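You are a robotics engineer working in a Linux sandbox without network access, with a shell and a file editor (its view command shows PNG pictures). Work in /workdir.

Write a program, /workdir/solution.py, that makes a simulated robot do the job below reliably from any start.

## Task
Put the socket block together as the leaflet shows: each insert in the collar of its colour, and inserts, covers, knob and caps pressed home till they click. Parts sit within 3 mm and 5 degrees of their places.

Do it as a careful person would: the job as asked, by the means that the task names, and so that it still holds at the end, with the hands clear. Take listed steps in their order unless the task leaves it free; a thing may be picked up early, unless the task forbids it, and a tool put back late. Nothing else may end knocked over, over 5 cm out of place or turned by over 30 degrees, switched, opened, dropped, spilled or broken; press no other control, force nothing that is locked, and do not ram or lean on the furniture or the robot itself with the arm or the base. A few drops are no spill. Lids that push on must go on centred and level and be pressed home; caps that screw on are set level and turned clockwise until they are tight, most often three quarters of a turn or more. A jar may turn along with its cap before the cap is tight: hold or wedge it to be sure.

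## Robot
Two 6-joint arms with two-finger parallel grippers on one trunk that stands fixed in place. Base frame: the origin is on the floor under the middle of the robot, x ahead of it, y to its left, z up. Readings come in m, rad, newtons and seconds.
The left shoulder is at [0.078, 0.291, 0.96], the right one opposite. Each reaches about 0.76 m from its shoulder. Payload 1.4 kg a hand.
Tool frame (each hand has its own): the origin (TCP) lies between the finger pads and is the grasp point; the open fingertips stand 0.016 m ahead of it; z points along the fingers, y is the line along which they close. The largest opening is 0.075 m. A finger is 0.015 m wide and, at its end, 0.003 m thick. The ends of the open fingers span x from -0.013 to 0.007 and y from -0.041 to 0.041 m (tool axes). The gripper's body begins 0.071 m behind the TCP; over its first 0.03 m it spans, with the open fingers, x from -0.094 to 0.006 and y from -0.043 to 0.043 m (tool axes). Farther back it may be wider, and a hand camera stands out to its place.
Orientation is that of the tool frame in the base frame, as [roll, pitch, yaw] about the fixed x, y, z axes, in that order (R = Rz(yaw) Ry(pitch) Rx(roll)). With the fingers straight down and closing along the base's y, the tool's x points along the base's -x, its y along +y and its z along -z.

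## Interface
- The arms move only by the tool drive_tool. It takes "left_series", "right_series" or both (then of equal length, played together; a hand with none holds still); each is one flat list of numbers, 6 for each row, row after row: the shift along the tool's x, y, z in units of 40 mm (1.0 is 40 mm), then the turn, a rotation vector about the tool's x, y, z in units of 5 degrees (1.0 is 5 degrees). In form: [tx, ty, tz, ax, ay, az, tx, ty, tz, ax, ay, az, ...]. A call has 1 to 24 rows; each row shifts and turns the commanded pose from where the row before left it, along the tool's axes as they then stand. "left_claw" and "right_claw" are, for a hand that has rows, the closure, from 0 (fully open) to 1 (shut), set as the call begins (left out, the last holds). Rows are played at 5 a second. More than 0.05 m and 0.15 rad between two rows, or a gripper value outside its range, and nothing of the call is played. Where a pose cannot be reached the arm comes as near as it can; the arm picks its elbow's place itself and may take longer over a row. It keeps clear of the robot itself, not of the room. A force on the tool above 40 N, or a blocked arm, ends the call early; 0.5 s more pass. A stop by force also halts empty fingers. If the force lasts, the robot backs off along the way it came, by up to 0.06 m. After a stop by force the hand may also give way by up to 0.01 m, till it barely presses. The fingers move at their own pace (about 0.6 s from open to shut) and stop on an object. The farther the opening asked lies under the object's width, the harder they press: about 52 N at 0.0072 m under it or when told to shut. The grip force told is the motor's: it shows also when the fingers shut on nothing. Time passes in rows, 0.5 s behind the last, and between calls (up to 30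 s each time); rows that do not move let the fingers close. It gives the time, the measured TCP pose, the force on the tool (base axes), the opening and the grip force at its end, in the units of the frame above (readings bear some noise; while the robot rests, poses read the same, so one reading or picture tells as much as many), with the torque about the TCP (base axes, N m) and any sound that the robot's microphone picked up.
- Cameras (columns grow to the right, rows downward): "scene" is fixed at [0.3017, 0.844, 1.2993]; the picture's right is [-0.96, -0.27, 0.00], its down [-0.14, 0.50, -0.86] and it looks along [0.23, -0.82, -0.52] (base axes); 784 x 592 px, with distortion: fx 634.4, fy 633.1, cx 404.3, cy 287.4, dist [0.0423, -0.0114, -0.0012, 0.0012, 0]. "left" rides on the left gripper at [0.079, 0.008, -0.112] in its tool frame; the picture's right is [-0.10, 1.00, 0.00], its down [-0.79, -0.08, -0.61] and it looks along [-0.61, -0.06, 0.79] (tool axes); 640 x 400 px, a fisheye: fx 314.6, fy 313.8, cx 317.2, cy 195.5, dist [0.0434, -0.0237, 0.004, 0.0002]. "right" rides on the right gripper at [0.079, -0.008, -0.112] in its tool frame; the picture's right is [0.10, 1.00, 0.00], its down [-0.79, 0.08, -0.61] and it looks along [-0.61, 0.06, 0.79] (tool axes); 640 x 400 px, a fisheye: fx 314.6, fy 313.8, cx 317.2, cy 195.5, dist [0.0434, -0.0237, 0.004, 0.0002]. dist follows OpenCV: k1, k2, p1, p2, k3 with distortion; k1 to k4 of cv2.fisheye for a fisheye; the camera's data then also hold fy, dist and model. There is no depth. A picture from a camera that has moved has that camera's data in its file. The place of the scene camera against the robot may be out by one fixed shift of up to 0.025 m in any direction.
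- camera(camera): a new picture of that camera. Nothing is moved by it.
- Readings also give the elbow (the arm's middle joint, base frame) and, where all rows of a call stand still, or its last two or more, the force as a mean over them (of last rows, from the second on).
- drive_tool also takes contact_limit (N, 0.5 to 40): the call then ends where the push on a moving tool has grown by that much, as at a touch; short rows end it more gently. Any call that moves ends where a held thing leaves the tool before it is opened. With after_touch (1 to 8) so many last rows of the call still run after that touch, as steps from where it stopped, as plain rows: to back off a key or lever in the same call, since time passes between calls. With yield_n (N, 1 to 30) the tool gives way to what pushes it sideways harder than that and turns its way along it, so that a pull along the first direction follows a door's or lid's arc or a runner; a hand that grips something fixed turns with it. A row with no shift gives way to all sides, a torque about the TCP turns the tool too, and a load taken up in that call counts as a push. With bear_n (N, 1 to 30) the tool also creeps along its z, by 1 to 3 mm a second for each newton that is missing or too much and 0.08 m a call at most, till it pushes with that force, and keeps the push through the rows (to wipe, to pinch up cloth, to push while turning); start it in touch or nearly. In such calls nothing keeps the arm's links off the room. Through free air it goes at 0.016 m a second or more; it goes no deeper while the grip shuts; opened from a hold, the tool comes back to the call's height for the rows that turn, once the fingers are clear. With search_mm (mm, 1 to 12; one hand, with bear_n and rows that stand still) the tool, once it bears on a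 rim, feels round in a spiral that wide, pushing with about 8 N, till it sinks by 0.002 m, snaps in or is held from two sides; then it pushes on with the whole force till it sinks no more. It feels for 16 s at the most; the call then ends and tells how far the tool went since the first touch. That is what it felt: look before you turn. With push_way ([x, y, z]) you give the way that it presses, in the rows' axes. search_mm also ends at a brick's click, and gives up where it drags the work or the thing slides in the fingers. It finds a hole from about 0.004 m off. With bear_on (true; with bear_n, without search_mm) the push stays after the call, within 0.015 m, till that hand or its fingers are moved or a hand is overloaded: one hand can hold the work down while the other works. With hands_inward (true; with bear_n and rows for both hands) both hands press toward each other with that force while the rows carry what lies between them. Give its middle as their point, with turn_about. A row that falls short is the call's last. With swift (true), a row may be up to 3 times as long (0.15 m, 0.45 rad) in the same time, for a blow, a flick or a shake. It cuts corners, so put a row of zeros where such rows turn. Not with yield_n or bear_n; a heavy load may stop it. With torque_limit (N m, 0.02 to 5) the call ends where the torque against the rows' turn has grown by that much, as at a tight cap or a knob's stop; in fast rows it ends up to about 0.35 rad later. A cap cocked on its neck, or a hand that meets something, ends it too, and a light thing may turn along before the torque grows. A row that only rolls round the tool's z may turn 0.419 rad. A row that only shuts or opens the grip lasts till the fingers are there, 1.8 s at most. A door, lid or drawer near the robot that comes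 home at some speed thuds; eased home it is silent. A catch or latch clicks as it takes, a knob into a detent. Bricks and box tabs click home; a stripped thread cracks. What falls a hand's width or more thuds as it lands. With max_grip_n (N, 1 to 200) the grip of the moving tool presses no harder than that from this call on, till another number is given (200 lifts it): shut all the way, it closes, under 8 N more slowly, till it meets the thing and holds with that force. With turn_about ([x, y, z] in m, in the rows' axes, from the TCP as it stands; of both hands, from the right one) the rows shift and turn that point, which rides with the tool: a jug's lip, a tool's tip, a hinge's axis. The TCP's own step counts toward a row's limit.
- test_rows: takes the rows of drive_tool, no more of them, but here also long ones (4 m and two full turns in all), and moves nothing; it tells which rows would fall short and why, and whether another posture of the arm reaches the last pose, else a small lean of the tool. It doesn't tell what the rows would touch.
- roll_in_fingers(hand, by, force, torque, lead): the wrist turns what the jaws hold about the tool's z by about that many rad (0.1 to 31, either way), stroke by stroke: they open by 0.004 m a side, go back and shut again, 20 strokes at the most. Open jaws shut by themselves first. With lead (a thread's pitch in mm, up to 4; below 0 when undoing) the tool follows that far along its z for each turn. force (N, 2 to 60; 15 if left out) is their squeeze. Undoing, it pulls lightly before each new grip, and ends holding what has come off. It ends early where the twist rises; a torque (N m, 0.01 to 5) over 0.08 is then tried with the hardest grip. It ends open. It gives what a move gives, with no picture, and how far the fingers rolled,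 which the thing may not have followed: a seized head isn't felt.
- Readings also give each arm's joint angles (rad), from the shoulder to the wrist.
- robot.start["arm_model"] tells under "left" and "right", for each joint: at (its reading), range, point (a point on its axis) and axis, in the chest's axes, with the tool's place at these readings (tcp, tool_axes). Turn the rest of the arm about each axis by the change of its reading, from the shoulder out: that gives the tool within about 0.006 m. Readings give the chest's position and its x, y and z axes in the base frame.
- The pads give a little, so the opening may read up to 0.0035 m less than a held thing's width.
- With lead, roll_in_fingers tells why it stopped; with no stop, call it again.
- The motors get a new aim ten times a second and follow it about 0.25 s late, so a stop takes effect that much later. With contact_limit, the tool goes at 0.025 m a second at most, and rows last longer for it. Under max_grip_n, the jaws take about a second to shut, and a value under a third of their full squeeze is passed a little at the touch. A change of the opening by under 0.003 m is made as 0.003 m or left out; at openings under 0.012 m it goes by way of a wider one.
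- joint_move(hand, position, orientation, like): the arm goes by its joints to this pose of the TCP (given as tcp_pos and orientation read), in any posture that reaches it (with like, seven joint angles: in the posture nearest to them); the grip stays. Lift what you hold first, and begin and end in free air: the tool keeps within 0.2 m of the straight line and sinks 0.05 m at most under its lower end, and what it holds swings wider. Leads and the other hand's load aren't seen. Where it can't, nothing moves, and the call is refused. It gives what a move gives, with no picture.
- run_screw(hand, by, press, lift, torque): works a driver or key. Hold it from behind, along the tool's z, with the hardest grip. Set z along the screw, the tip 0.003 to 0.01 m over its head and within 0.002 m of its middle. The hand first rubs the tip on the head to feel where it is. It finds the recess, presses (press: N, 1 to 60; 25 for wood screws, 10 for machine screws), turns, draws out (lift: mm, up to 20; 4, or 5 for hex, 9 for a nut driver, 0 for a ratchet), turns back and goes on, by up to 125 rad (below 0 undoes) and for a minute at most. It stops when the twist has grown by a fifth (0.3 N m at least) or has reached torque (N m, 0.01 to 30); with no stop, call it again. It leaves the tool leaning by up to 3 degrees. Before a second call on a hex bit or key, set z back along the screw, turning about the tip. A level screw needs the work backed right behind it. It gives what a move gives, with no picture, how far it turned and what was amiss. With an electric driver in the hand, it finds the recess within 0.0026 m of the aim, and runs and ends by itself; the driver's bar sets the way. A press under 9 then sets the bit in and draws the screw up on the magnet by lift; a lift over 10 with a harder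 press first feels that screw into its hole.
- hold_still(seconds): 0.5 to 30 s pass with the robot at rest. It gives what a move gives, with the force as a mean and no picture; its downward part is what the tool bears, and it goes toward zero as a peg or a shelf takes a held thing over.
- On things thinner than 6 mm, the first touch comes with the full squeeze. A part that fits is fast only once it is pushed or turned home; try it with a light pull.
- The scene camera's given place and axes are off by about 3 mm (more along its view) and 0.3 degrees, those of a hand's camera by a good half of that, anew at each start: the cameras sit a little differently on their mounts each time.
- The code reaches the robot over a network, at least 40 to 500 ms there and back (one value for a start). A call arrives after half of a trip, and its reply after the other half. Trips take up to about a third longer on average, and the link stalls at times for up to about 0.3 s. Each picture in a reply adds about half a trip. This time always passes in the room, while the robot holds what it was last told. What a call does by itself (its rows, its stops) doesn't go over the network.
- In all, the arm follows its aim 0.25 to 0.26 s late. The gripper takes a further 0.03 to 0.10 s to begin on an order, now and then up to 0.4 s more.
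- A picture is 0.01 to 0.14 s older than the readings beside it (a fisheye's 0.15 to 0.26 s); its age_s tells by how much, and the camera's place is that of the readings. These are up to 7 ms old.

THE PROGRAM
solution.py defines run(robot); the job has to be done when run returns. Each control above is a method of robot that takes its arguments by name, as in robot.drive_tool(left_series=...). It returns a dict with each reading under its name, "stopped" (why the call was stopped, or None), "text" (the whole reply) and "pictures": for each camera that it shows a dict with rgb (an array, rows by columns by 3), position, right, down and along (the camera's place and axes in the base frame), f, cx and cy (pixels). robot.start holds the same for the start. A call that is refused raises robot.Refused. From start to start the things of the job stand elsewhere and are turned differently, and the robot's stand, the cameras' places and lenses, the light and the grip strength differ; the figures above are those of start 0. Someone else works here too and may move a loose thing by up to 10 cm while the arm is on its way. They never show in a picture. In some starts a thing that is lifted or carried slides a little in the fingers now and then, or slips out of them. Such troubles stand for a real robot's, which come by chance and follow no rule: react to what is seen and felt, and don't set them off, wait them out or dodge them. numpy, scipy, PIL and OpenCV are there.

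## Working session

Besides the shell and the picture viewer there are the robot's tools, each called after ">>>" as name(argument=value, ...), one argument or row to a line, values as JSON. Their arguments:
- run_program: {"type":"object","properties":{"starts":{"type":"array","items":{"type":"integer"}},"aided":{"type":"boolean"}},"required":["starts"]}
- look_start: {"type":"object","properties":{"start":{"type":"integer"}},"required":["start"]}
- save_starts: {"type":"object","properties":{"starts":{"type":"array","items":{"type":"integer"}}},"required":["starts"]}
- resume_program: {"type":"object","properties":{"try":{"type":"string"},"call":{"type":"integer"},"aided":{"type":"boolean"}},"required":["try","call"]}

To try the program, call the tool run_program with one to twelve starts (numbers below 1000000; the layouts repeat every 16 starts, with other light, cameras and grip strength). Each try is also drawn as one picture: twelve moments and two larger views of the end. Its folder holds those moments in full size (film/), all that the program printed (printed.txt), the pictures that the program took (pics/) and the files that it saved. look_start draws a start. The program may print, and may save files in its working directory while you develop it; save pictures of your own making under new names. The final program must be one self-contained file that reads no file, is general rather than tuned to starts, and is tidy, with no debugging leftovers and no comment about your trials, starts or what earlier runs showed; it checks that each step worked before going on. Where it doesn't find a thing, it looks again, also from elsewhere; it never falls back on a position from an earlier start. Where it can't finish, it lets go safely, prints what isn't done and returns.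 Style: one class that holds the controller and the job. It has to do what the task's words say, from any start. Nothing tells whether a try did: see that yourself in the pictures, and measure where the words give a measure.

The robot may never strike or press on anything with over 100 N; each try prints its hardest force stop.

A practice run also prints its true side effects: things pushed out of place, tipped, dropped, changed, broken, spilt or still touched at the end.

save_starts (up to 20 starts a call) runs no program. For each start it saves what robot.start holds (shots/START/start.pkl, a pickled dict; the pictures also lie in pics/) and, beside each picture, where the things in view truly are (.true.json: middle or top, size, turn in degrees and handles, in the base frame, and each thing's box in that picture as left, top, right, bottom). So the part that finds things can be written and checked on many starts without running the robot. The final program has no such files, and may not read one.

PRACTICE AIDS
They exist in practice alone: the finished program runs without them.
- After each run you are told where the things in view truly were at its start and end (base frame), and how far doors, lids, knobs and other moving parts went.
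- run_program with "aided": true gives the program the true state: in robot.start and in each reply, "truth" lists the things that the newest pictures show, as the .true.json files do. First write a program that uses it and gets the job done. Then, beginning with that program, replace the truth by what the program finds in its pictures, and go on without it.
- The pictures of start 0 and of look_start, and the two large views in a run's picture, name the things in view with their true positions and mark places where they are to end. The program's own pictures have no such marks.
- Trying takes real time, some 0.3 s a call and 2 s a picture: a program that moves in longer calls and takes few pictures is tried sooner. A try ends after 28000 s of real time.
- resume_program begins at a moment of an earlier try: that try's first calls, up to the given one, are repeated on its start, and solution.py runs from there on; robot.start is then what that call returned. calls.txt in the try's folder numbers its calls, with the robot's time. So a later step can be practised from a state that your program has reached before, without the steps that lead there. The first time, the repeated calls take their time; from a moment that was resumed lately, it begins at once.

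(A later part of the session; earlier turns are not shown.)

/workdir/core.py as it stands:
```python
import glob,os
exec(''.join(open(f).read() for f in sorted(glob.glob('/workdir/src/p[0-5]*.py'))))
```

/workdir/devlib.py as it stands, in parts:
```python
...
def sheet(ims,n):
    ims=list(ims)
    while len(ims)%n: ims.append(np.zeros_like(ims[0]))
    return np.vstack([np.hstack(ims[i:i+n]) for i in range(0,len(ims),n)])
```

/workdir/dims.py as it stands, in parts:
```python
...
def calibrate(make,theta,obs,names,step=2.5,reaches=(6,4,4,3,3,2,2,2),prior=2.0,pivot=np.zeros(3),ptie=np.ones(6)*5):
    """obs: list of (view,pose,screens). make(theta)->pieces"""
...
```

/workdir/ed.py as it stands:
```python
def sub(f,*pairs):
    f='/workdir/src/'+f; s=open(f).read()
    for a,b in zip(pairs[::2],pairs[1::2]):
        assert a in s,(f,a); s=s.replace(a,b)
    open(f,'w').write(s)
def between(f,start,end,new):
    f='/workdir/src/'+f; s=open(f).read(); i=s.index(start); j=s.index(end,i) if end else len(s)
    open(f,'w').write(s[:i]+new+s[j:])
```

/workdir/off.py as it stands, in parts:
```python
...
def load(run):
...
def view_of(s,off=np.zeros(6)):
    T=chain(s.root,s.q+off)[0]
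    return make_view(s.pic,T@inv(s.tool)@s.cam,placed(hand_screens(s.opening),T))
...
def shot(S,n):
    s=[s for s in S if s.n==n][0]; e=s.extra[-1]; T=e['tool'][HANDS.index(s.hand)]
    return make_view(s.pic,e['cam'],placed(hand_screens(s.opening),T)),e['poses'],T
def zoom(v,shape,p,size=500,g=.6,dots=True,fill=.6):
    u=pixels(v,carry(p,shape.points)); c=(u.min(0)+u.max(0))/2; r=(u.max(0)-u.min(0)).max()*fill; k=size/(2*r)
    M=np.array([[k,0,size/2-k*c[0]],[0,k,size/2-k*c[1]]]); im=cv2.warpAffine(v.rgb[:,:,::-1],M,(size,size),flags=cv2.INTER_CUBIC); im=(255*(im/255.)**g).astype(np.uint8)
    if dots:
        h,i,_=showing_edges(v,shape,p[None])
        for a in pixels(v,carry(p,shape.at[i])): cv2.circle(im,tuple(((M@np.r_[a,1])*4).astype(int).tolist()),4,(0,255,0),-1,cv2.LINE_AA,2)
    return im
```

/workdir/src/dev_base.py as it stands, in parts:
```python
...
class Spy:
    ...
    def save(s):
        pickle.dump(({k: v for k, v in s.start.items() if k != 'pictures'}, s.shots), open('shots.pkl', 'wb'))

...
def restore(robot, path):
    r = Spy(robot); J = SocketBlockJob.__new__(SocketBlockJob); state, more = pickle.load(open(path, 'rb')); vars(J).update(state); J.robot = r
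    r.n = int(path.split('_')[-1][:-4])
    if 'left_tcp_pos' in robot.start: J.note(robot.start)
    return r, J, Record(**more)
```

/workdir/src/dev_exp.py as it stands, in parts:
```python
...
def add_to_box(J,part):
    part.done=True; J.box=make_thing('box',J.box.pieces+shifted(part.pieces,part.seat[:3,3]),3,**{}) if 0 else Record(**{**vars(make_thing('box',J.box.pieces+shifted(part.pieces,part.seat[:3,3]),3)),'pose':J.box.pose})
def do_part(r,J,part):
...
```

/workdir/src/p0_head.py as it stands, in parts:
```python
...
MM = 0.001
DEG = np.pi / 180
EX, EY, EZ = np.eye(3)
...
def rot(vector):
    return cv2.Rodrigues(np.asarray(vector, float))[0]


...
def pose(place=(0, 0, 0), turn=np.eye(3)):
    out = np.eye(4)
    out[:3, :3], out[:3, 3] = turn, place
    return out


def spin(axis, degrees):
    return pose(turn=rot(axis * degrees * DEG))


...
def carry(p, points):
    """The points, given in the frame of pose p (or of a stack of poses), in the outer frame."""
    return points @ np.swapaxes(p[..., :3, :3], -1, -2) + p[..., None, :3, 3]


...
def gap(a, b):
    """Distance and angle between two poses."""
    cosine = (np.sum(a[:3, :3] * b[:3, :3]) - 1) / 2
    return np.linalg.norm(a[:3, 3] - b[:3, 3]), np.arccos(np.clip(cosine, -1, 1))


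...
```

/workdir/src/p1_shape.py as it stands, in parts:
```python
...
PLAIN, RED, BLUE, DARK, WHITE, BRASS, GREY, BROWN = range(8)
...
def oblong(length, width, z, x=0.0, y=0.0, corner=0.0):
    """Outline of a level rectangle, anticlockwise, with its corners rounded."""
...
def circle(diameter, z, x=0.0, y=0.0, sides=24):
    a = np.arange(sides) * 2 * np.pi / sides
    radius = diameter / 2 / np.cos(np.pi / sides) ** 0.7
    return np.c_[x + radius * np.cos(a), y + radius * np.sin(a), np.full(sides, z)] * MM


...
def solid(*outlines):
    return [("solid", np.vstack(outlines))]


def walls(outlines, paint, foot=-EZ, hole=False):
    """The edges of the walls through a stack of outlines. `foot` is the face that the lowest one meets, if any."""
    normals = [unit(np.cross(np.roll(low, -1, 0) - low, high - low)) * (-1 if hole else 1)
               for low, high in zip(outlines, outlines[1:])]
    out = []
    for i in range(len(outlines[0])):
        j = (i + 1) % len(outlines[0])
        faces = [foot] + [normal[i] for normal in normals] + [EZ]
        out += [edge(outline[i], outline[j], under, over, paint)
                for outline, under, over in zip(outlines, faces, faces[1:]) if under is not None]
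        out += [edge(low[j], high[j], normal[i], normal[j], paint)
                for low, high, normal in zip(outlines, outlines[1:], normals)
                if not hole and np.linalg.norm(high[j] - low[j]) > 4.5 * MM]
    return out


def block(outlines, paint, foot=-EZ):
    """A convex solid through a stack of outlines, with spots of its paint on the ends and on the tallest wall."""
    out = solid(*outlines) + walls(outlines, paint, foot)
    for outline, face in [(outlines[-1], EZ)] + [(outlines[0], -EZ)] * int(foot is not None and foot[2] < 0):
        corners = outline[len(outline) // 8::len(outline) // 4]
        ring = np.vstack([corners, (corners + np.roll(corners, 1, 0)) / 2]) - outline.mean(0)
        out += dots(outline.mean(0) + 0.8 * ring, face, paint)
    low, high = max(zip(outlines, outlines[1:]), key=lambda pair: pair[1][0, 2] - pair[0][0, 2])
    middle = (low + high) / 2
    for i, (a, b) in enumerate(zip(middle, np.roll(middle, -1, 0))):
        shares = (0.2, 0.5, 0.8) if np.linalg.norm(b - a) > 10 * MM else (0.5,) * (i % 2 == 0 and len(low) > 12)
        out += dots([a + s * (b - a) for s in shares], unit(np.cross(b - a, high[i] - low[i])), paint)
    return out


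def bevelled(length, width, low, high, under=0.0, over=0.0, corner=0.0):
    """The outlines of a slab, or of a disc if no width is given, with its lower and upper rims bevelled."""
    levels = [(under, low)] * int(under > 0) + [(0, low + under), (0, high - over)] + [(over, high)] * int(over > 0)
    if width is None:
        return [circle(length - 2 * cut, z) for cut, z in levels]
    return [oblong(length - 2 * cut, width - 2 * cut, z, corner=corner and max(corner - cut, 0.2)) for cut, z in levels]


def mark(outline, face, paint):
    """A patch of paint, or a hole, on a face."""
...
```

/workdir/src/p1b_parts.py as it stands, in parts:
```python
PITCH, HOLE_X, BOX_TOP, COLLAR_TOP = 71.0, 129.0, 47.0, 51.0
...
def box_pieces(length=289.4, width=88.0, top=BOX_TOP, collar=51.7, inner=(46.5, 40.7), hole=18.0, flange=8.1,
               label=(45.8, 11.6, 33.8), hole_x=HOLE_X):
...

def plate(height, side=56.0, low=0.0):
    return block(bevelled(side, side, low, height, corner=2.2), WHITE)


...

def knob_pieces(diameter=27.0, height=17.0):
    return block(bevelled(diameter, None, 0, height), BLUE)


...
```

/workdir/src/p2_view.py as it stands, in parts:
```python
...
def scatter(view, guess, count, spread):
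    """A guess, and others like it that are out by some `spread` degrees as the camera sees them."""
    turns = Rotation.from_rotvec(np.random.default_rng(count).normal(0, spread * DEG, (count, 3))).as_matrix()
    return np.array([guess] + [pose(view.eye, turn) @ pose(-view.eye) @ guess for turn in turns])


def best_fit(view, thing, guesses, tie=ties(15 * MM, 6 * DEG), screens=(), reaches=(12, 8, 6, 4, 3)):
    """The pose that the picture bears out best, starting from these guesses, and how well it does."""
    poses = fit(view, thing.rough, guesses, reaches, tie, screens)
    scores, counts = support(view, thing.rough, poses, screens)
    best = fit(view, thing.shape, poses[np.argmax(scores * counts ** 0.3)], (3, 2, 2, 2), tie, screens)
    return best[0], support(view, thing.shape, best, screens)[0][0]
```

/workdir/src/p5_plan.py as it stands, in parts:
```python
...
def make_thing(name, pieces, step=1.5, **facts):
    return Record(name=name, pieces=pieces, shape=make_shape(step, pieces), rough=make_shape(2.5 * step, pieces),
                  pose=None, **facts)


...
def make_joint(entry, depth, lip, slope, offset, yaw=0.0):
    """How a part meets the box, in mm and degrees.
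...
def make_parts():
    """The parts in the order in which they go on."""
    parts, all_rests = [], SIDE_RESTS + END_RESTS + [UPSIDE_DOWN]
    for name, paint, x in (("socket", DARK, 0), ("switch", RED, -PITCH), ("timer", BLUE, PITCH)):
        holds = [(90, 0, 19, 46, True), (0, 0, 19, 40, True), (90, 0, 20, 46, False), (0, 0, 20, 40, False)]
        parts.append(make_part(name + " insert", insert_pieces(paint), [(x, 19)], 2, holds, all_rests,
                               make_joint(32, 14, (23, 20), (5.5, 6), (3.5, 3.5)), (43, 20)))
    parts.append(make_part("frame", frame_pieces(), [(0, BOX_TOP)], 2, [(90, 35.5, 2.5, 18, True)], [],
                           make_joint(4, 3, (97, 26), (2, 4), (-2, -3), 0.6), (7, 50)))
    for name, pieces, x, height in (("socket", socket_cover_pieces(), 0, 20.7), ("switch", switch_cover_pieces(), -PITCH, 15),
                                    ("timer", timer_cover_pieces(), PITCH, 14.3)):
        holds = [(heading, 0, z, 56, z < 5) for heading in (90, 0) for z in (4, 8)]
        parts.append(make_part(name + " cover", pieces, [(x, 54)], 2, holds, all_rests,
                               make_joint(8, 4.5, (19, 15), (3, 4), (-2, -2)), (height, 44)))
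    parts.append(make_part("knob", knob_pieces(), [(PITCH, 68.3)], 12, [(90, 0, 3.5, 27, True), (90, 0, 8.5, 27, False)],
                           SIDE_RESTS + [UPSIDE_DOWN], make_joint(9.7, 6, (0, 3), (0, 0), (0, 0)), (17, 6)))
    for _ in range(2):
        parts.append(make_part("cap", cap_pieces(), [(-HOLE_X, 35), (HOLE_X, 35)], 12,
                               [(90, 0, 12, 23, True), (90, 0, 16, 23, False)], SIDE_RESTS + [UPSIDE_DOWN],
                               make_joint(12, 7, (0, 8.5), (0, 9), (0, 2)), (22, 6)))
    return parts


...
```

>>> run_program(
  starts=[14],
  aided=true,
)

```text
start 14: the program ran to its end; ended at 183 s after 80 calls; force stops 0; side effects: none; picture: runs/021_start14/film.png
truly, at the start (base frame, m): wall box middle [0.566, 0.128, 0.777], turned -97.0 degrees; cover frame middle [0.532, 0.357, 0.765], turned -7.0 degrees; switch insert middle [0.49, 0.239, 0.773], turned -97.0 degrees; socket insert middle [0.598, -0.08, 0.773], turned 40.0 degrees; timer insert middle [0.369, 0.07, 0.773], turned -151.0 degrees; switch cover middle [0.357, 0.173, 0.76], turned -177.0 degrees; socket cover middle [0.378, 0.271, 0.762], turned -89.0 degrees; timer cover middle [0.446, -0.003, 0.764], turned -30.0 degrees; timer knob middle [0.393, -0.072, 0.76], turned 45.0 degrees; blanking cap middle [0.46, -0.111, 0.751], turned -67.0 degrees; blanking cap middle [0.45, 0.127, 0.763], turned 152.0 degrees; brown parts board middle [0.494, 0.153, 0.751], turned -97.0 degrees; tart middle [0.566, 0.483, 0.754], turned 147.0 degrees
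truly, at the end (base frame, m): wall box middle [0.566, 0.128, 0.777], turned -97.0 degrees; cover frame middle [0.532, 0.357, 0.765], turned -7.0 degrees; switch insert middle [0.49, 0.239, 0.773], turned -97.0 degrees; socket insert middle [0.598, -0.08, 0.773], turned 40.0 degrees; timer insert middle [0.369, 0.07, 0.773], turned -151.0 degrees; switch cover middle [0.363, 0.177, 0.76], turned 180.0 degrees; socket cover middle [0.382, 0.271, 0.762], turned -92.0 degrees; timer cover middle [0.453, 0.004, 0.764], turned -33.0 degrees; timer knob middle [0.393, -0.072, 0.76], turned 45.0 degrees; blanking cap middle [0.46, -0.111, 0.751], turned -67.0 degrees; blanking cap middle [0.45, 0.127, 0.763], turned 152.0 degrees; brown parts board middle [0.494, 0.153, 0.751], turned -97.0 degrees; socket block leaflet middle [0.845, 0.045, 0.873], turned -82.0 degrees
```

```bash
cd /workdir && cat runs/021_start14/dev.log | cut -c1-100 | tr '\n' ';' | sed 's/  */ /g'
```

```text
 pic 4; see part 0.91 [377.4 268.6 750.5]; pic 6; see part 0.9 [376.7 270.5 750.5]; land [ 1.0 -0.0 0.3]; closed 55.4 56.0; see held 0.78 [-0.1 -0.2 -0.8] [-0.1 1.9 -0.1]; pic 10;room 0.0346915937831012;room 0.15941308188902134; pic 14;room 0.07428481961465108; pic 16;room 0.11789742469541768; pic 18; pic 29; see part 0.91 [380.7 270.2 751.3]; pic 31; see part 0.86 [355.2 165.8 750.2]; pic 33; see part 0.82 [354.8 167.6 749.9]; land [-0.8 -0.2 -0.3]; closed 55.199999999999996 56.0; see held 0.69 [ 0.6 -0.2 -1.1] [-0.0 0.6 -0.0]; pic 37;room 0.04446320353940362;room 0.15920707074261173; pic 41;room 0.08537852512492365; pic 43;room 0.2074805787623543; pic 45; pic 56; see part 0.87 [360.3 171.0 750.8]; pic 58; see part 0.88 [444.3 -15.4 754.0]; pic 60; see part 0.81 [443.5 -14.4 754.1]; land [ 0.2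 0.1 -0.9]; closed 55.0 56.0; see held 0.85 [ 1.1 -0.1 0.7] [-0.0 1.0 0.0]; pic 64;room 0.08595840957720172;room 0.15983801691407026; pic 67;room 0.07022302716450879; pic 69;room 0.1498959614799928; pic 71; pic 80; see part 0.85 [451.9 -7.2 754.7];
```

```bash
cd /workdir && python3 - <<'EOF'
from off import *
st,S=load('runs/021_start14'); P=make_parts(); ims=[]
for n,k in ((14,4),(16,4),(18,4),(41,5),(43,5),(45,5),(67,6),(69,6),(71,6)):
    v,ps,T=shot(S,n); ims.append(zoom(v,P[k].shape,ps[0],380,g=.8,dots=False,fill=.85))
cv2.imwrite('v/s.png',sheet(ims,3))
EOF
```

```text
(no output)
```

View /workdir/v/s.png

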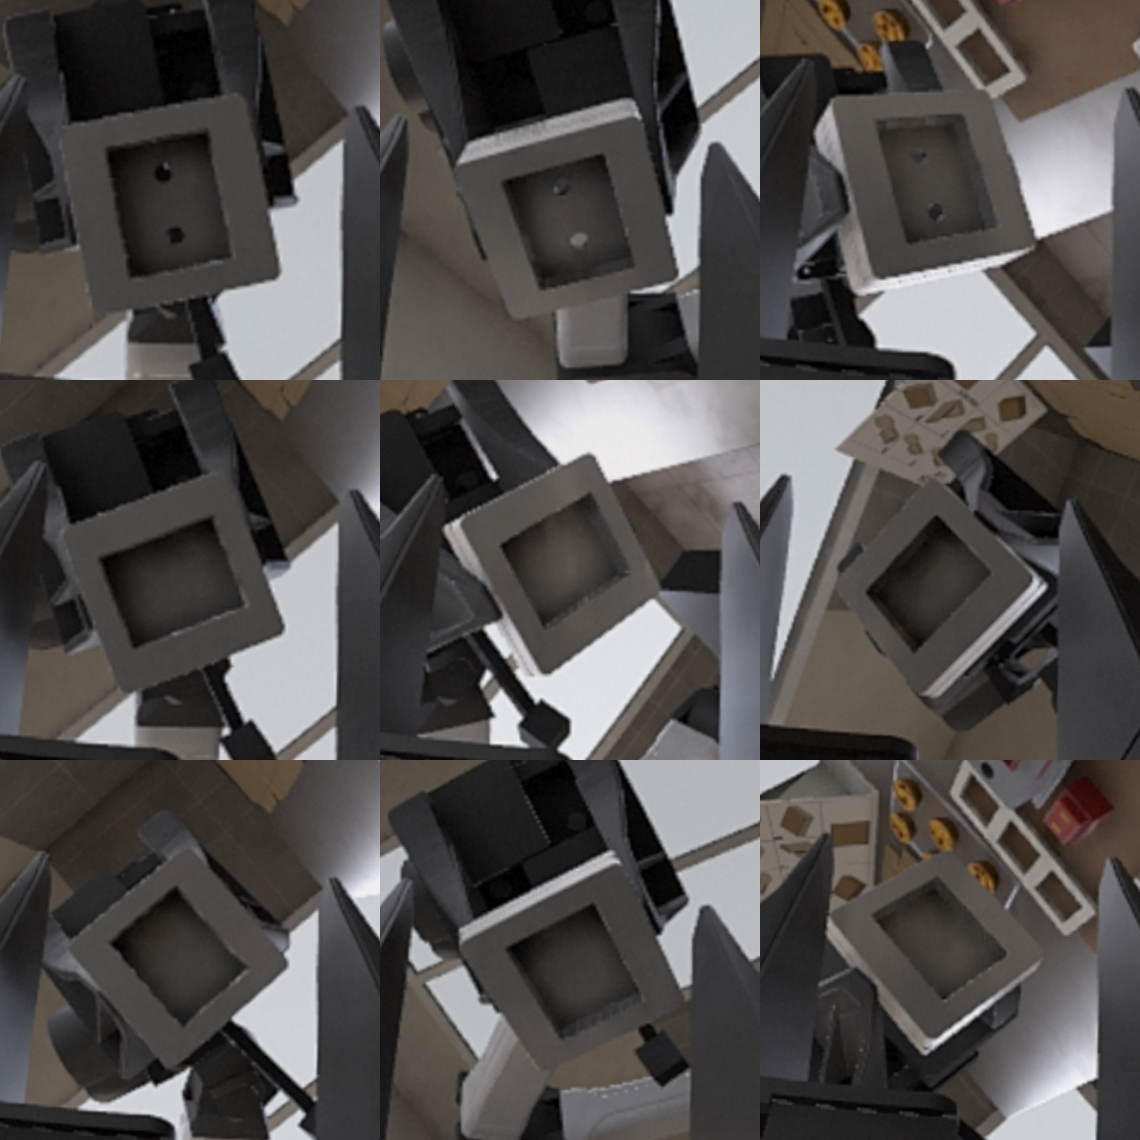

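```bash
cd /workdir && python3 - <<'EOF'
from off import *
st,S=load('runs/021_start14'); P=make_parts(); ims=[]
for n,k in ((58,6),(60,6),(64,6),(33,5),(37,5),(10,4)):
    v,ps,T=shot(S,n); ims.append(zoom(v,P[k].shape,ps[0],500,g=2.2,dots=n in (64,37,10),fill=.56))
cv2.imwrite('v/s.png',sheet(ims,3))
EOF
```

```text
(no output)
```

View /workdir/v/s.png

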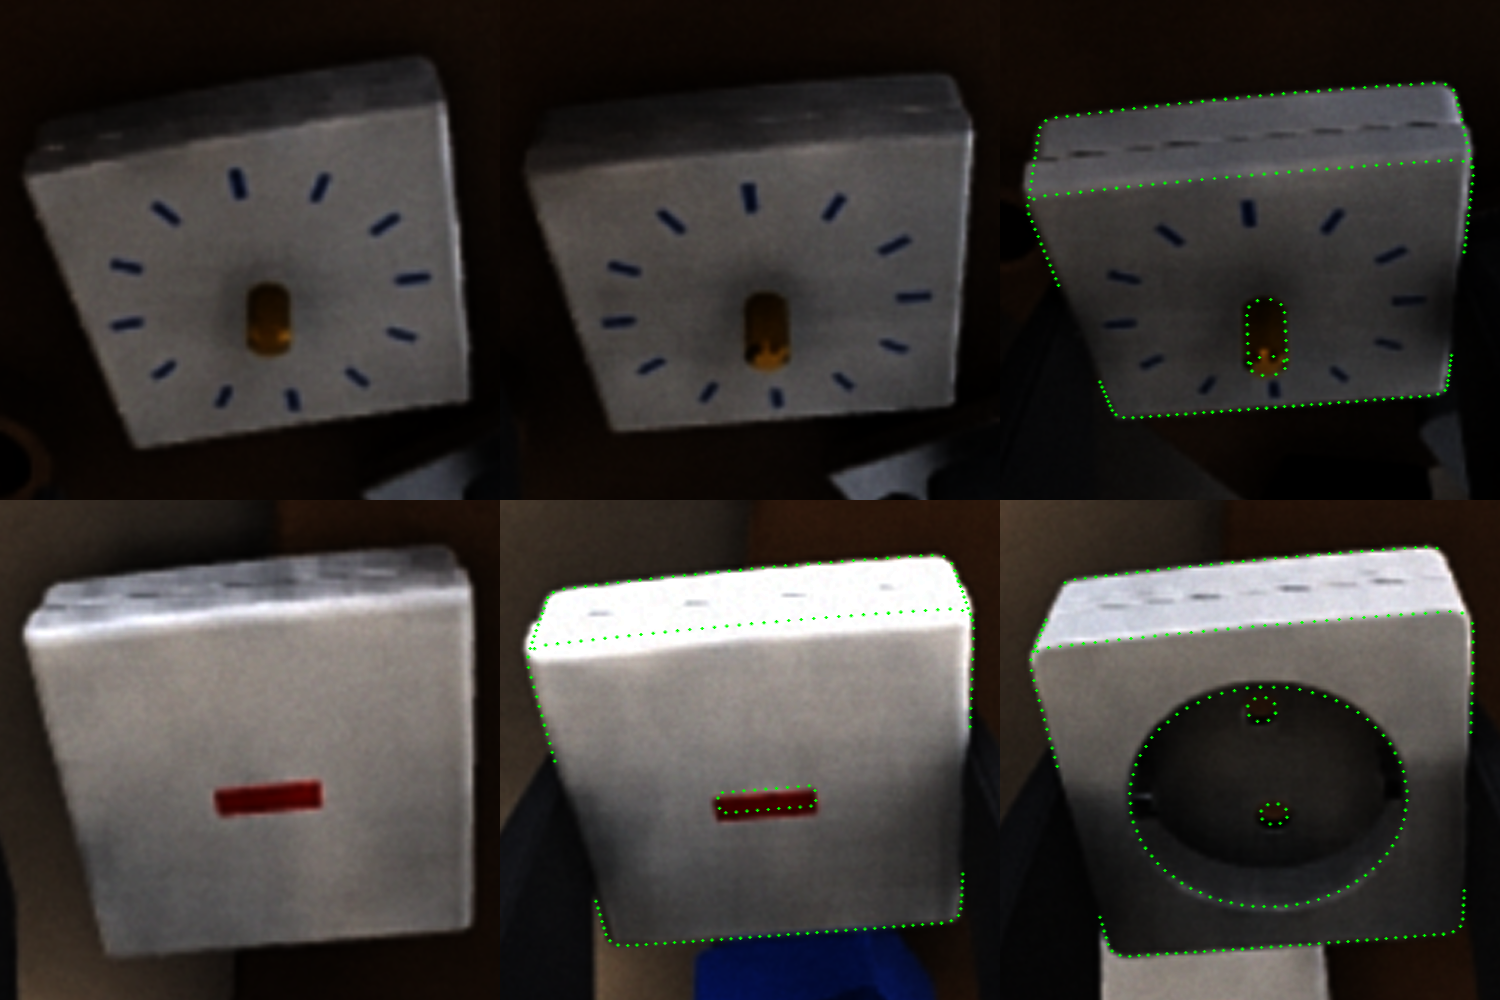

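```bash
cd /workdir && python3 - <<'EOF'
from ed import *
between('p1b_parts.py','def plate(','def knob_pieces','''def cover_pieces(top, base=8.0, corner=3.5, recess=(38.6, 30.6), side=56.0):
    """A cover's rounded base, with the recess for an insert's head, under a square plate through the outlines `top`."""
    low = bevelled(side, side, 0, base, corner=corner)
    upper_rim = [p for p in walls(low, WHITE) if min(p[1][2], p[1][5]) > MM]
    lower_rim = [p for p in walls(top, WHITE) if max(p[1][2], p[1][5]) < (base + 1) * MM]
    hidden = {p[1].tobytes() for p in upper_rim + lower_rim}
    return [p for p in block(low, WHITE) + block(top, WHITE) if p[1].tobytes() not in hidden] + mark(oblong(*recess, 0), -EZ, DARK)


def switch_cover_pieces(height=16.0, over=1.5, dash=(14.0, 4.0), base=8.0, corner=3.5, recess=(38.6, 30.6), side=56.0):
    return cover_pieces(bevelled(side, side, base, height, 0, over), base, corner, recess) + mark(oblong(*dash, height), EZ, RED)


def socket_cover_pieces(height=21.0, well=39.0, floor=10.4, corner=3.5, pin=(4.6, 9.5), recess=(38.6, 30.6)):
    out = [p for p in block(bevelled(56, 56, 0, height, corner=corner), WHITE) if p[0] != "solid"]
    out += solid(*bevelled(56, 56, 0, floor, corner=corner)) + mark(oblong(*recess, 0), -EZ, DARK)
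    for length, width, x, y in [(54, 8.5, 0, -23.7), (54, 8.5, 0, 23.7), (8.5, 54, -23.7, 0), (8.5, 54, 23.7, 0)]:
        out += solid(oblong(length, width, floor, x, y), oblong(length, width, height, x, y))
    out += mark(circle(well, height), EZ, PLAIN)
    return out + [p for x in (-pin[1], pin[1]) for p in mark(circle(pin[0], floor, x, sides=8), EZ, DARK)]


def timer_cover_pieces(height=14.0, spindle=(5.6, 24.0), tick=(4.5, 1.5, 21.5), base=8.0, corner=3.5, recess=(38.6, 30.6), side=56.0, over=1.0):
    out = cover_pieces(bevelled(side, side, base, height), base, corner, recess)
    out += block(bevelled(spindle[0], None, height, spindle[1], 0, over), BRASS, EZ)
    return out + [p for k in range(12) for p in mark(carry(spin(EZ, 30 * k), oblong(*tick[:2], height, tick[2])), EZ, BLUE)]


''')
sub('p1_shape.py','return [circle(length - 2 * cut, z) for cut, z in levels]','return [circle(length - 2 * cut, z, sides=24 if length > 10 else 12) for cut, z in levels]')
EOF
cat > t8.py <<'EOF'
from dims import *
import dims
def gather(name):
    out=[]
    for run in ('runs/021_start14','runs/020_start14'):
        st,S=load(run)
        for s in S:
            if s.tag==name and s.extra:
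                v,ps,T=shot(S,s.n); out.append((v,ps[0],s.hand=='right'))
    for run in ('runs/007_start15','runs/007_start3'):
        st,S=load(run)
        for s in S:
            if s.tag==name:
                t=[t for t in st['truth'] if t['name']==name][0]
                if not t['tilt']: out.append((view_of(s),pose(np.array(t['centre'])-[0,0,t['size'][2]/2],rot(EZ*t['yaw']*DEG)),True))
    return out
ims=[]
for name,mk,th,names in (
 ('switch cover',lambda t: switch_cover_pieces(t[0],t[1],t[2:4],t[4],t[5],t[6:8],t[8]),[16,1.5,14,4,8,3.5,38.6,30.6,56],'h over dl dw base corner rl rw side'),
 ('socket cover',lambda t: socket_cover_pieces(t[0],t[1],t[2],t[3],t[4:6],t[6:8]),[21,39,10.4,3.5,4.6,9.5,38.6,30.6],'h well floor corner pin px rl rw'),
 ('timer cover',lambda t: timer_cover_pieces(t[0],t[1:3],t[3:6],t[6],t[7],t[8:10],t[10],t[11]),[14,5.6,24,4.5,1.5,21.5,8,3.5,38.6,30.6,56,1],'h sd st tl tw tr base corner rl rw side over')):
    th_=make_thing('',mk(th)); obs=[]
    for v,p,wide in gather(name):
        G=np.vstack([scatter(v,p@spin(EZ,a),60,4) for a in (0,90)]) if wide else scatter(v,p,5,.3)
        p,sc=best_fit(v,th_,G); print(round(sc,2),end=' ')
        if sc>.5: obs.append((v,p,()))
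    th,P,sh=calibrate(mk,th,obs,names.split(),step=1.5,reaches=(4,4,3,3,2,2,2),pivot=np.array([0,0,.01]))
    ims+=[zoom(o[0],sh,p,330,g=1.3) for o,p in list(zip(obs,P))[1:5]]
cv2.imwrite('v/s.png',sheet(ims,4))
EOF
python3 t8.py
```

```text
0.96 0.94 0.89 0.76 0.83 0.84 0.95 0.91 h=16.01±0.25  over=1.39±0.23  dl=13.78±0.23  dw=3.80±0.14  base=8.00±2.00  corner=2.35±0.32  rl=38.84±0.20  rw=30.36±0.15  side=55.84±0.18
support [0.96 0.95 0.92 0.77 0.83 0.84 0.96 0.92]
0.88 0.85 0.77 0.85 0.87 0.82 0.88 0.89 0.82 0.76 0.8 0.86 0.76 h=20.41±0.13  well=38.51±0.07  floor=10.43±0.21  corner=2.61±0.13  pin=4.45±0.15  px=9.43±0.10  rl=38.64±0.14  rw=30.60±0.16
support [0.92 0.91 0.8  0.84 0.89 0.83 0.92 0.92 0.83 0.78 0.79 0.9  0.75]
0.85 0.82 0.79 0.8 0.84 0.82 0.85 0.91 0.82 h=14.21±0.15  sd=5.64±0.13  st=24.12±0.89  tl=4.57±0.14  tw=1.89±0.08  tr=20.96±0.09  base=8.00±2.00  corner=2.49±0.34  rl=38.66±0.18  rw=30.80±0.16  side=55.67±0.15  over=1.22±0.99
support [0.87 0.86 0.86 0.78 0.86 0.84 0.87 0.95 0.85]
```

View /workdir/v/s.png

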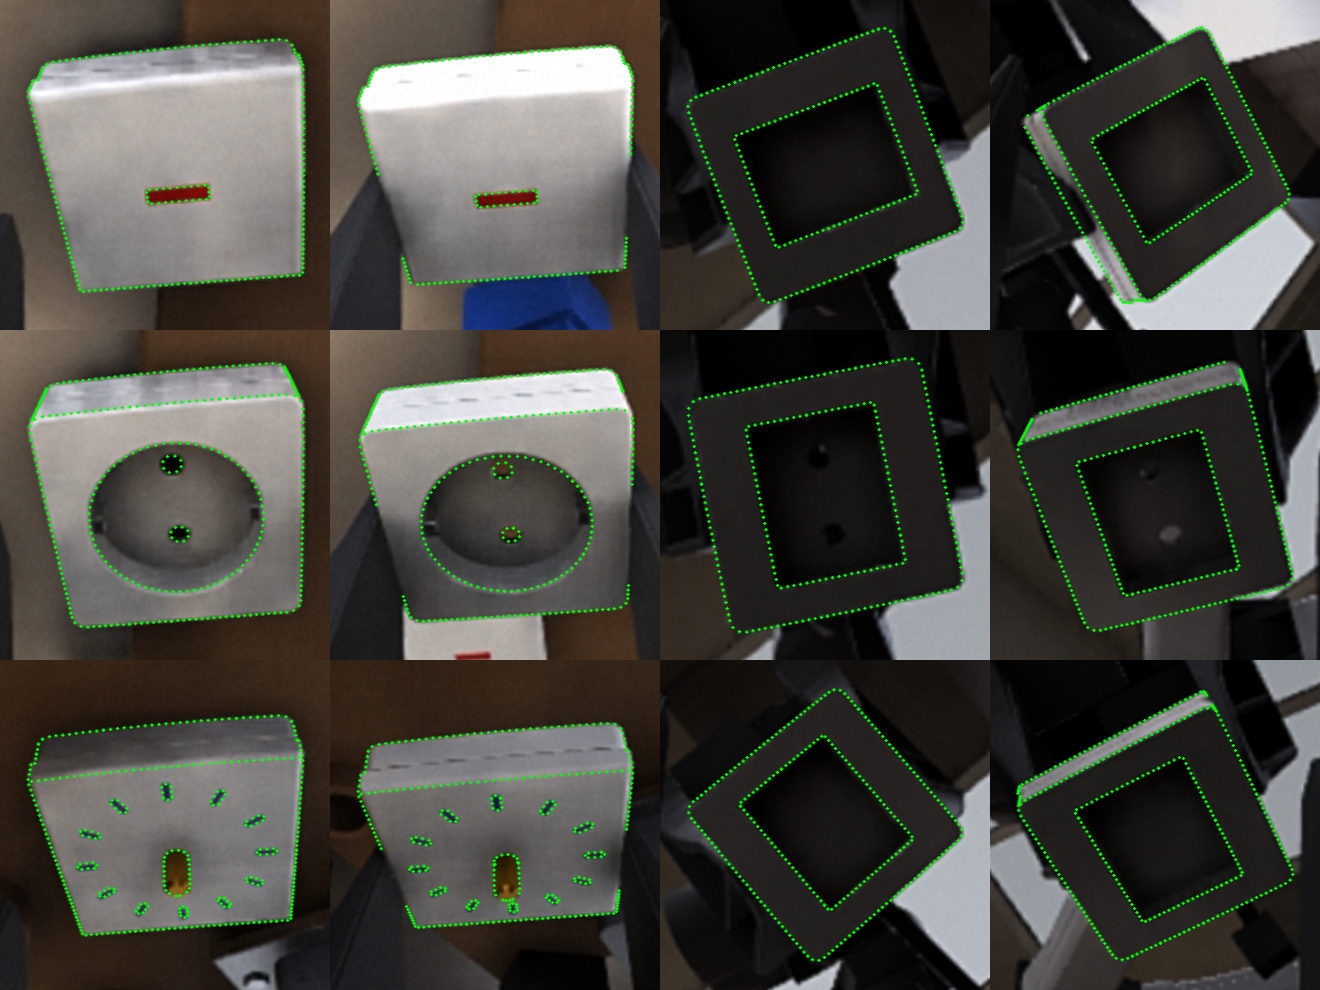

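```bash
cd /workdir && python3 - <<'EOF'
from ed import *
between('p1b_parts.py','def cover_pieces(','def knob_pieces','''def cover_base(height, crown=None):
    """A cover's rounded lower part, with the recess for an insert's head in its underside."""
    return block(bevelled(56, 56, 0, height, corner=2.6), WHITE, crown=crown) + mark(oblong(38.6, 30.6, 0), -EZ, DARK)


def switch_cover_pieces():
    return cover_base(8) + block(bevelled(56, 56, 8, 16, 0, 1.5), WHITE, None) + mark(oblong(14, 4, 16), EZ, RED)


def socket_cover_pieces(height=20.5, floor=10.4):
    out = [p for p in cover_base(height, EZ) if p[0] != "solid"] + solid(*bevelled(56, 56, 0, floor, corner=2.6))
    for length, width, x, y in [(54, 8.5, 0, -23.7), (54, 8.5, 0, 23.7), (8.5, 54, -23.7, 0), (8.5, 54, 23.7, 0)]:
        out += solid(oblong(length, width, floor, x, y), oblong(length, width, height, x, y))
    out += mark(circle(38.5, height), EZ, PLAIN)
    return out + [p for x in (-9.5, 9.5) for p in mark(circle(4.5, floor, x, sides=8), EZ, DARK)]


def timer_cover_pieces(height=14.1):
    out = cover_base(8) + block(bevelled(56, 56, 8, height), WHITE, None)
    out += block(bevelled(5.7, None, height, 24, 0, 1.2), BRASS, EZ)
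    return out + [p for k in range(12) for p in mark(carry(spin(EZ, 30 * k), oblong(4.6, 1.9, height, 21)), EZ, BLUE)]


''')
sub('p1_shape.py','def walls(outlines, paint, foot=-EZ, hole=False):','def walls(outlines, paint, foot=-EZ, crown=EZ, hole=False):',
'`foot` is the face that the lowest one meets, if any.','`foot` and `crown` are the faces that they end at, if any.',
'+ [EZ]\n','+ [crown]\n','if under is not None]','if under is not None and over is not None]',
'def block(outlines, paint, foot=-EZ):','def block(outlines, paint, foot=-EZ, crown=EZ):','walls(outlines, paint, foot)','walls(outlines, paint, foot, crown)')
sub('p5_plan.py','0, 20.7)','0, 20.5)','-PITCH, 15)','-PITCH, 16)','PITCH, 14.3)','PITCH, 14.1)','(PITCH, 68.3)','(PITCH, 68.1)','make_joint(9.7,','make_joint(9.9,')
sub('p1b_parts.py','''def knob_pieces(diameter=27.0, height=17.0):
    return block(bevelled(diameter, None, 0, height), BLUE)''','''def knob_pieces(diameter=27.3, height=17.0, over=0.0, hole=8.0):
    return block(bevelled(diameter, None, 0, height, 0, over), BLUE) + mark(circle(hole, 0, sides=12), -EZ, DARK)''')
EOF
cat >> src/dev_exp.py <<'EOF'
def refresh(J):
    new=make_parts(); bp=J.box.pose; J.box=make_thing('box',box_pieces(),3); J.box.pose=bp
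    for a,b in zip(J.parts,new):
        b.pose=a.pose
        if a.done: b.seat=min(b.seats,key=lambda s:gap(s,a.seat)[0]); add_to_box(J,b)
    J.parts=new
EOF
cat > src/dev_e6.py <<'EOF'
def run(robot):
    r,J,_=restore(robot,'/workdir/runs/018_start14/cp_146.pkl'); refresh(J)
    try:
        for part in J.parts[4:]: do_part(r,J,part)
    finally: r.save()
EOF
./build.sh src/dev_base.py src/dev_exp.py src/dev_e6.py; python3 t7.py 14 | tail -6
```

```text
plan socket cover 0.18 0.12 seat | left 30 0.056 0.0
plan switch cover 0.12 0.19 seat | left 25 0.056 0.0
plan timer cover 0.88 0.28 seat | left 30 0.056 0.0
plan knob 0.18 0.18 seat | left 30 0.027 0.1
plan cap 0.12 0.23 seat | right 35 0.023 0.1
plan cap 0.07 0.3 seat | left 25 0.023 0.1
```

>>> resume_program(
  try="018_start14",
  call=146,
)

```text
start 14: the program ran to its end; ended at 719 s after 210 calls; force stops 0; side effects: none; picture: runs/022_start14/film.png
truly, at the start (base frame, m): wall box middle [0.566, 0.128, 0.777], turned -97.0 degrees; cover frame middle [0.532, 0.357, 0.765], turned -7.0 degrees; switch insert middle [0.49, 0.239, 0.773], turned -97.0 degrees; socket insert middle [0.598, -0.08, 0.773], turned 40.0 degrees; timer insert middle [0.369, 0.07, 0.773], turned -151.0 degrees; switch cover middle [0.357, 0.173, 0.76], turned -177.0 degrees; socket cover middle [0.378, 0.271, 0.762], turned -89.0 degrees; timer cover middle [0.446, -0.003, 0.764], turned -30.0 degrees; timer knob middle [0.393, -0.072, 0.76], turned 45.0 degrees; blanking cap middle [0.46, -0.111, 0.751], turned -67.0 degrees; blanking cap middle [0.45, 0.127, 0.763], turned 152.0 degrees; brown parts board middle [0.494, 0.153, 0.751], turned -97.0 degrees; tart middle [0.566, 0.483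, 0.754], turned 147.0 degrees
truly, at the end (base frame, m): wall box middle [0.565, 0.128, 0.777], turned -97.0 degrees; cover frame middle [0.565, 0.128, 0.802], turned -97.0 degrees; switch cover middle [0.574, 0.199, 0.814], turned -97.0 degrees; socket cover middle [0.565, 0.128, 0.817], turned -97.0 degrees; timer cover middle [0.556, 0.058, 0.818], turned -97.0 degrees; timer knob middle [0.556, 0.058, 0.829], turned 52.0 degrees; blanking cap middle [0.55, -0.074, 0.763], turned -120.0 degrees; blanking cap middle [0.582, 0.256, 0.801], turned 28.0 degrees; brown parts board middle [0.494, 0.153, 0.751], turned -97.0 degrees; tart middle [0.566, 0.483, 0.754], turned 147.0 degrees; tart middle [0.65, 0.482, 0.754], turned -99.0 degrees; tart middle [0.734, 0.483, 0.754], turned 15.0 degrees; baking tray middle [0.65, 0.524, 0.744], turned 90.0 degrees; tart middle [0.566, 0.566, 0.754], turned 90.0 degrees; socket block leaflet middle [0.845, 0.045, 0.873], turned -82.0 degrees; tart middle [0.65, 0.565, 0.754], turned -156.0 degrees
truly, parts that move: pizza box left front ear turns from 90 (shut) to 0 (open) degrees: -0 at the start, -0 to -0 on the way, -0 at the end
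```

```bash
cd /workdir && cat > lg.sh <<'EOF'
#!/bin/bash
# compact log: lg.sh run [grep -v pattern]
d=$(ls -d /workdir/runs/$1* | tail -1)
grep -v "   pic${2:+\\|$2}" $d/dev.log | cut -c1-${3:-120} | sed 's/\[ */[/g; s/\([^ ]\)  */\1 /g'
EOF
chmod +x lg.sh; ./lg.sh 022 '   force' | head -150
```

```text
plan socket cover 0.15 0.14 seat
   arm left width 0.056 lean 25.000000000000036
   see part 0.94 [381.8 268.4 754.5]
   see part 0.93 [381.1 268.9 755.0]
   land [-0.1 0.5 0.5]
   closed 55.199999999999996 56.0
   see held 0.85 [0.1 -0.1 -0.8] [-0.1 0.3 0.0]
   see box 0.74 [-0.3 -4.4 -0.7] [0.0 -0.0 -0.1]
   see held 0.73 [0.4 -0.0 -0.6] [-0.0 0.1 -0.1]
   see box 0.76 [-0.2 3.3 0.6] [-0.2 -0.1 0.1]
      at [2.6 3.1 -0.8] [2.7 3.1 1.1] [-3.5 2.9 0.2] [-1.0 1.1 -0.6]
      at [1.0 -1.3 -5.8] [1.1 -1.3 -3.7] [-4.6 2.9 0.1] [-3.1 1.8 -0.2]
      at [-2.2 -1.8 -8.7] [-2.1 -1.8 -6.4] [-4.6 3.3 0.4] [0.9 0.1 1.8]
      at [-2.0 -1.2 -8.2] [-2.0 -1.2 -6.7] [-4.6 0.9 0.2] [2.8 -2.7 3.8]
      at [-2.3 -1.5 -7.6] [-2.3 -1.5 -7.4] [-0.8 -0.0 0.1] [4.3 -1.8 4.6]
      at [0.8 -1.6 -7.1] [0.8 -1.5 -7.0] [-0.5 -0.2 -0.2] [-0.4 0.0 1.6]
   depth 7.0
   see box 0.8 [-1.1 -0.9 -0.9] [0.1 0.0 -0.3]
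   seen at [-0.3 -0.5 1.8]
   press left 14 0.11
   see box 0.64 [1.5 -2.8 1.3] [-0.1 -0.2 -0.0]
      tip [0.3 1.3 1.0] [0.4 0.4 1.5] 3
      tip [-0.6 -1.0 0.5] [0.0 -0.8 1.7] 3
      tip [-0.6 -0.8 0.5] [3.3 -1.6 4.5] 3
      tip [-0.4 -0.9 0.4] [-0.5 -0.3 4.3] 3
      tip [-0.9 -0.9 0.1] [-1.7 0.2 3.9] 3
      tip [-2.9 -2.1 0.8] [-2.8 1.5 1.9] 3
   call 179 ['heard: snap']
      tip [-2.9 -1.7 -0.5] [-0.8 0.8 1.6] 4
DONE socket cover True
CHECKPOINT socket cover 181
plan switch cover 0.12 0.19 seat
   arm left width 0.056 lean 25.000000000000018
   see part 0.96 [356.0 168.6 753.1]
   see part 0.89 [356.1 168.5 752.4]
   land [-0.2 0.4 -0.3]
   closed 55.199999999999996 56.0
   see held 0.88 [0.3 -0.2 -2.4] [0.1 0.5 -0.1]
   see box 0.75 [3.8 5.1 1.0] [0.6 0.1 0.4]
   see held 0.76 [0.1 0.0 -0.2] [0.1 0.0 0.0]
   see box 0.77 [-0.6 1.1 -0.1] [-0.1 0.1 -0.1]
      at [1.1 0.7 -2.2] [1.2 0.7 -0.2] [-4.0 2.7 0.3] [-6.9 1.5 -0.3]
      at [1.1 -0.9 -4.9] [1.2 -0.9 -2.9] [-4.5 2.7 0.2] [-2.6 0.2 0.2]
      at [-2.6 -2.2 -8.8] [-2.5 -2.3 -6.6] [-4.6 2.9 0.4] [-2.2 -0.8 0.0]
      at [-2.7 -0.7 -8.0] [-2.6 -0.8 -6.5] [-4.3 1.1 0.3] [2.8 -2.0 2.7]
      at [-2.7 -0.9 -7.8] [-2.7 -1.0 -7.5] [-0.7 0.4 0.3] [4.1 -3.3 2.9]
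      at [-1.1 -0.8 -7.1] [-1.1 -0.8 -7.1] [-0.2 0.0 0.1] [-2.8 -0.6 0.8]
   depth 7.1
   see box 0.79 [-0.5 0.4 -0.1] [0.0 -0.2 0.1]
   seen at [-0.8 0.0 0.9]
   press left 13 0.12
   see box 0.66 [1.5 -2.3 0.8] [0.1 -0.0 -0.1]
      tip [0.5 0.7 0.6] [-0.9 1.2 0.1] 4
      tip [0.5 -0.4 -0.2] [1.3 -0.2 1.5] 4
      tip [-0.4 -0.7 -0.4] [-1.7 0.3 2.0] 4
      tip [-0.2 -1.1 -0.5] [-2.0 -0.3 2.9] 4
      tip [-0.7 -0.8 -0.4] [0.3 0.2 4.6] 4
   call 213 ['heard: snap']
      tip [-1.0 -0.4 -1.3] [0.7 -0.1 2.5] 5
DONE switch cover True
CHECKPOINT switch cover 215
plan timer cover 0.81 0.3 seat
   arm left width 0.056 lean 29.999999999999993
   see part 0.86 [447.6 -11.7 752.4]
   see part 0.82 [445.5 -11.2 752.0]
   land [-0.3 -0.8 1.5]
   land [0.1 0.3 0.8]
   closed 55.199999999999996 56.0
   see held 0.74 [-1.3 -0.3 -2.4] [0.1 0.2 -0.2]
   see box 0.7 [-7.5 -3.8 -5.5] [-1.3 0.0 -0.3]
   see held 0.69 [0.5 0.1 -0.6] [-0.0 -0.1 -0.1]
   see box 0.72 [-1.9 1.3 -0.5] [0.1 0.6 0.0]
      at [2.8 2.8 -2.2] [2.8 3.0 -0.2] [-3.7 3.2 -0.4] [5.3 -2.1 0.2]
      at [1.3 -0.3 -4.9] [1.3 -0.1 -2.6] [-4.5 3.4 -0.2] [-4.1 2.5 -1.3]
      at [-1.9 -0.9 -8.6] [-1.8 -0.9 -6.3] [-4.4 3.3 0.3] [5.9 -2.9 3.1]
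      at [-2.0 -0.8 -8.7] [-1.9 -0.8 -7.2] [-4.2 1.4 0.1] [3.1 -2.9 3.0]
      at [-2.0 -1.0 -7.7] [-2.0 -1.1 -7.4] [-0.6 0.4 0.1] [4.6 -3.3 3.8]
      at [0.2 -0.9 -7.1] [0.2 -0.9 -6.9] [-0.3 0.2 -0.1] [2.3 -0.8 2.2]
   depth 6.9
   see box 0.77 [-0.7 -0.3 0.1] [0.1 -0.2 -0.1]
   seen at [-0.3 -0.0 1.2]
   press left 15 0.17
   see box 0.6 [1.6 -3.2 1.8] [-0.3 -0.2 -0.3]
      tip [0.1 1.1 -0.3] [-4.5 1.6 -0.5] 5
      tip [-0.8 -1.9 -0.9] [-0.7 -0.2 2.6] 5
      tip [-0.5 -2.2 -1.3] [-2.9 2.1 3.0] 5
      tip [-0.1 -2.8 -0.7] [3.0 -2.2 2.1] 5
      tip [-0.4 -2.9 -1.2] [-3.2 0.9 0.9] 5
      tip [-1.2 -2.2 -1.0] [-0.8 -0.5 3.6] 5
   call 249 ['heard: snap']
      tip [0.1 -2.9 -2.3] [0.0 -0.7 2.2] 6
DONE timer cover True
CHECKPOINT timer cover 251
plan knob 0.18 0.17 seat
   arm left width 0.027 lean 29.999999999999993
   see part 0.86 [388.5 -86.3 757.9]
   see part 0.86 [387.8 -83.7 757.1]
   land [-0.4 -0.1 -0.3]
   closed 26.9 27.0
   see held 0.81 [0.0 -0.1 -1.8] [-0.0 -0.6 0.0]
   see box 0.8 [-2.9 1.9 -0.8] [0.8 1.1 0.1]
   see held 0.8 [-0.3 -0.0 0.4] [0.0 -0.1 0.0]
   see box 0.76 [0.1 1.1 -0.3] [-0.1 -0.1 0.2]
      at [-0.5 0.1 -1.1] [-0.5 0.1 -1.1] [0.2 0.0 0.3] [-4.2 1.6 0.1]
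      at [-0.9 -0.9 -4.3] [-0.9 -0.9 -4.3] [-0.3 0.4 -0.0] [0.6 -0.5 1.2]
      at [-1.5 -0.7 -6.0] [-1.5 -0.7 -6.0] [-0.2 0.4 0.1] [1.9 -0.7 1.4]
      at [-1.1 -0.9 -8.1] [-1.1 -0.9 -8.1] [-0.2 0.4 0.1] [0.4 -0.3 2.3]
      at [-0.8 -1.2 -8.5] [-0.8 -1.2 -8.5] [-0.5 0.4 0.0] [-0.9 -0.2 1.3]
      at [-0.6 -1.0 -8.8] [-0.6 -1.0 -8.8] [-0.4 0.4 0.0] [-1.4 0.5 1.3]
   depth 8.8
   see box 0.71 [-1.0 0.4 -0.5] [0.0 0.0 0.0]
   seen at [-0.3 0.0 1.6]
   press left 15 0.14
   see box 0.71 [3.9 -4.4 1.6] [-0.7 -0.8 -0.2]
      tip [-0.5 2.1 0.1] [-1.8 1.1 0.4] 6
      tip [-0.3 -0.2 -0.5] [-1.5 0.8 2.2] 6
      tip [0.3 -0.2 -0.3] [2.9 -1.7 3.4] 6
      tip [1.1 -1.0 -0.6] [-1.9 1.0 3.2] 6
      tip [-1.0 -0.4 -0.7] [-2.2 0.6 4.3] 6
   call 283 ['heard: snap']
      tip [0.1 -1.3 -1.4] [-0.1 1.0 1.6] 7
DONE knob True
CHECKPOINT knob 285
plan cap 0.15 0.21 seat
   arm right width 0.023 lean 40.00000000000001
   see part 0.64 [459.0 -106.3 744.8]
   see part 0.6 [459.4 -107.0 743.3]
   land [-0.0 -0.3 -0.2]
   closed 20.0 23.0
   see held 0.68 [-1.6 0.1 -0.6] [-0.0 -5.3 0.0]
   see box 0.48 [2.6 9.6 -2.7] [0.8 2.7 -4.0]
   see held 0.69 [-0.6 0.0 1.2] [-0.0 -0.3 0.0]
   see box 0.4 [2.3 4.5 2.4] [-0.6 -0.9 -1.6]
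      at [-1.5 -0.6 1.7] [-1.5 -0.5 3.0] [-8.7 0.6 0.2] [-0.4 -0.1 1.0]
      at [4.1 -5.7 -6.9] [4.0 -5.5 -5.4] [-9.9 -1.0 -0.0] [-0.2 -1.3 0.0]
      at [6.3 13.3 -5.8] [6.1 13.4 -4.7] [-7.1 -0.6 -1.3] [1.9 1.1 0.8]
      at [6.4 12.2 -6.7] [6.2 12.3 -5.6] [-7.3 -0.6 -1.2] [-5.2 -2.0 -0.1]
      at [5.2 10.2 -4.7] [5.1 10.2 -4.8] [1.0 -0.1 -1.2] [4.4 2.1 2.6]
      at [3.5 8.8 -5.0] [3.4 8.8 -5.1] [1.0 -0.1 -1.0] [1.5 -0.2 4.0]
   depth 5.1
   see box 0.43 [4.4 6.8 2.9] [1.5 -3.0 -1.0]
   seen at [9.1 10.4 8.1]
   press right 28 0.24
   see box 0.79 [-6.5 -0.4 8.2] [4.3 1.9 2.8]
      tip [-0.2 0.2 -1.6] [5.2 0.4 0.2] 7
      tip [7.7 -6.9 -10.4] [1.9 0.1 2.3] 7
      tip [7.1 -8.5 -10.5] [0.6 -0.3 1.8] 7
      tip [7.5 -11.9 -10.8] [-4.8 -1.1 1.6] 7
      tip [8.0 -11.8 -10.5] [-2.8 -1.3 1.5] 7
      tip [6.6 -10.2 -10.4] [0.6 0.6 1.7] 7
```

```bash
cd /workdir && ./lg.sh 022 '   force' | tail -n +151 | head -50; grep -n 'pic' runs/022_start14/dev.log | tail -16 | awk '{print $3}' | tr '\n' ' '
```

```text
      tip [8.6 -11.0 -10.6] [0.2 0.3 1.4] 7
   call 320 ['stopped in row 10 (right hand): the arm was blocked (hand on something']
      tip [5.7 -14.3 -11.7] [-4.1 -2.2 2.3] 7
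DONE cap False
CHECKPOINT cap 323
plan cap 0.07 0.24 seat
   arm left width 0.023 lean 25.000000000000004
   see part 0.91 [447.9 122.3 752.8]
   see part 0.84 [445.8 124.9 751.8]
   land [0.6 -0.1 0.9]
   closed 20.0 23.0
   see held 0.74 [-0.5 -0.0 2.0] [0.0 1.2 0.0]
   see box 0.83 [10.4 -3.7 -8.7] [-3.7 -1.4 4.7]
   see held 0.56 [-0.1 0.0 0.5] [0.0 2.1 0.0]
   see box 0.84 [-2.2 -1.9 1.3] [0.1 0.1 -0.4]
      at [-1.6 -1.9 -4.7] [-1.6 -1.8 -3.4] [-9.0 0.0 0.0] [4.6 1.2 -0.4]
      at [-2.9 -4.3 -6.5] [-2.9 -4.2 -5.1] [-9.6 0.6 -0.0] [-4.2 -0.9 0.7]
      at [-3.2 1.5 -6.2] [-3.2 1.6 -4.9] [-8.7 0.6 0.1] [-8.9 -0.6 0.8]
      at [-2.9 1.0 -7.1] [-2.8 1.1 -5.8] [-8.8 0.7 0.1] [-6.8 -1.1 2.0]
      at [-3.1 -0.4 -11.7] [-3.1 -0.4 -11.6] [-0.4 0.7 0.4] [4.1 1.0 3.5]
      at [-2.2 -0.8 -12.0] [-2.2 -0.8 -11.9] [-0.5 0.6 0.1] [-0.9 0.3 0.8]
   depth 11.9
   see box 0.81 [-0.4 2.7 -1.8] [0.3 0.2 0.1]
   seen at [0.3 -0.1 1.2]
   press left 13 0.13
   see box 0.73 [0.6 -9.2 3.1] [-1.1 -0.6 -0.3]
   call 351 ['heard: snap']
      tip [-1.0 1.9 2.5] [-3.3 0.0 1.6] 8
      tip [0.9 1.6 2.2] [3.8 1.0 3.1] 8
      tip [0.1 1.8 1.7] [-1.6 0.3 3.3] 8
DONE cap True
CHECKPOINT cap 356
270 275 288 290 294 296 298 305 310 326 328 332 335 337 344 349 
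```

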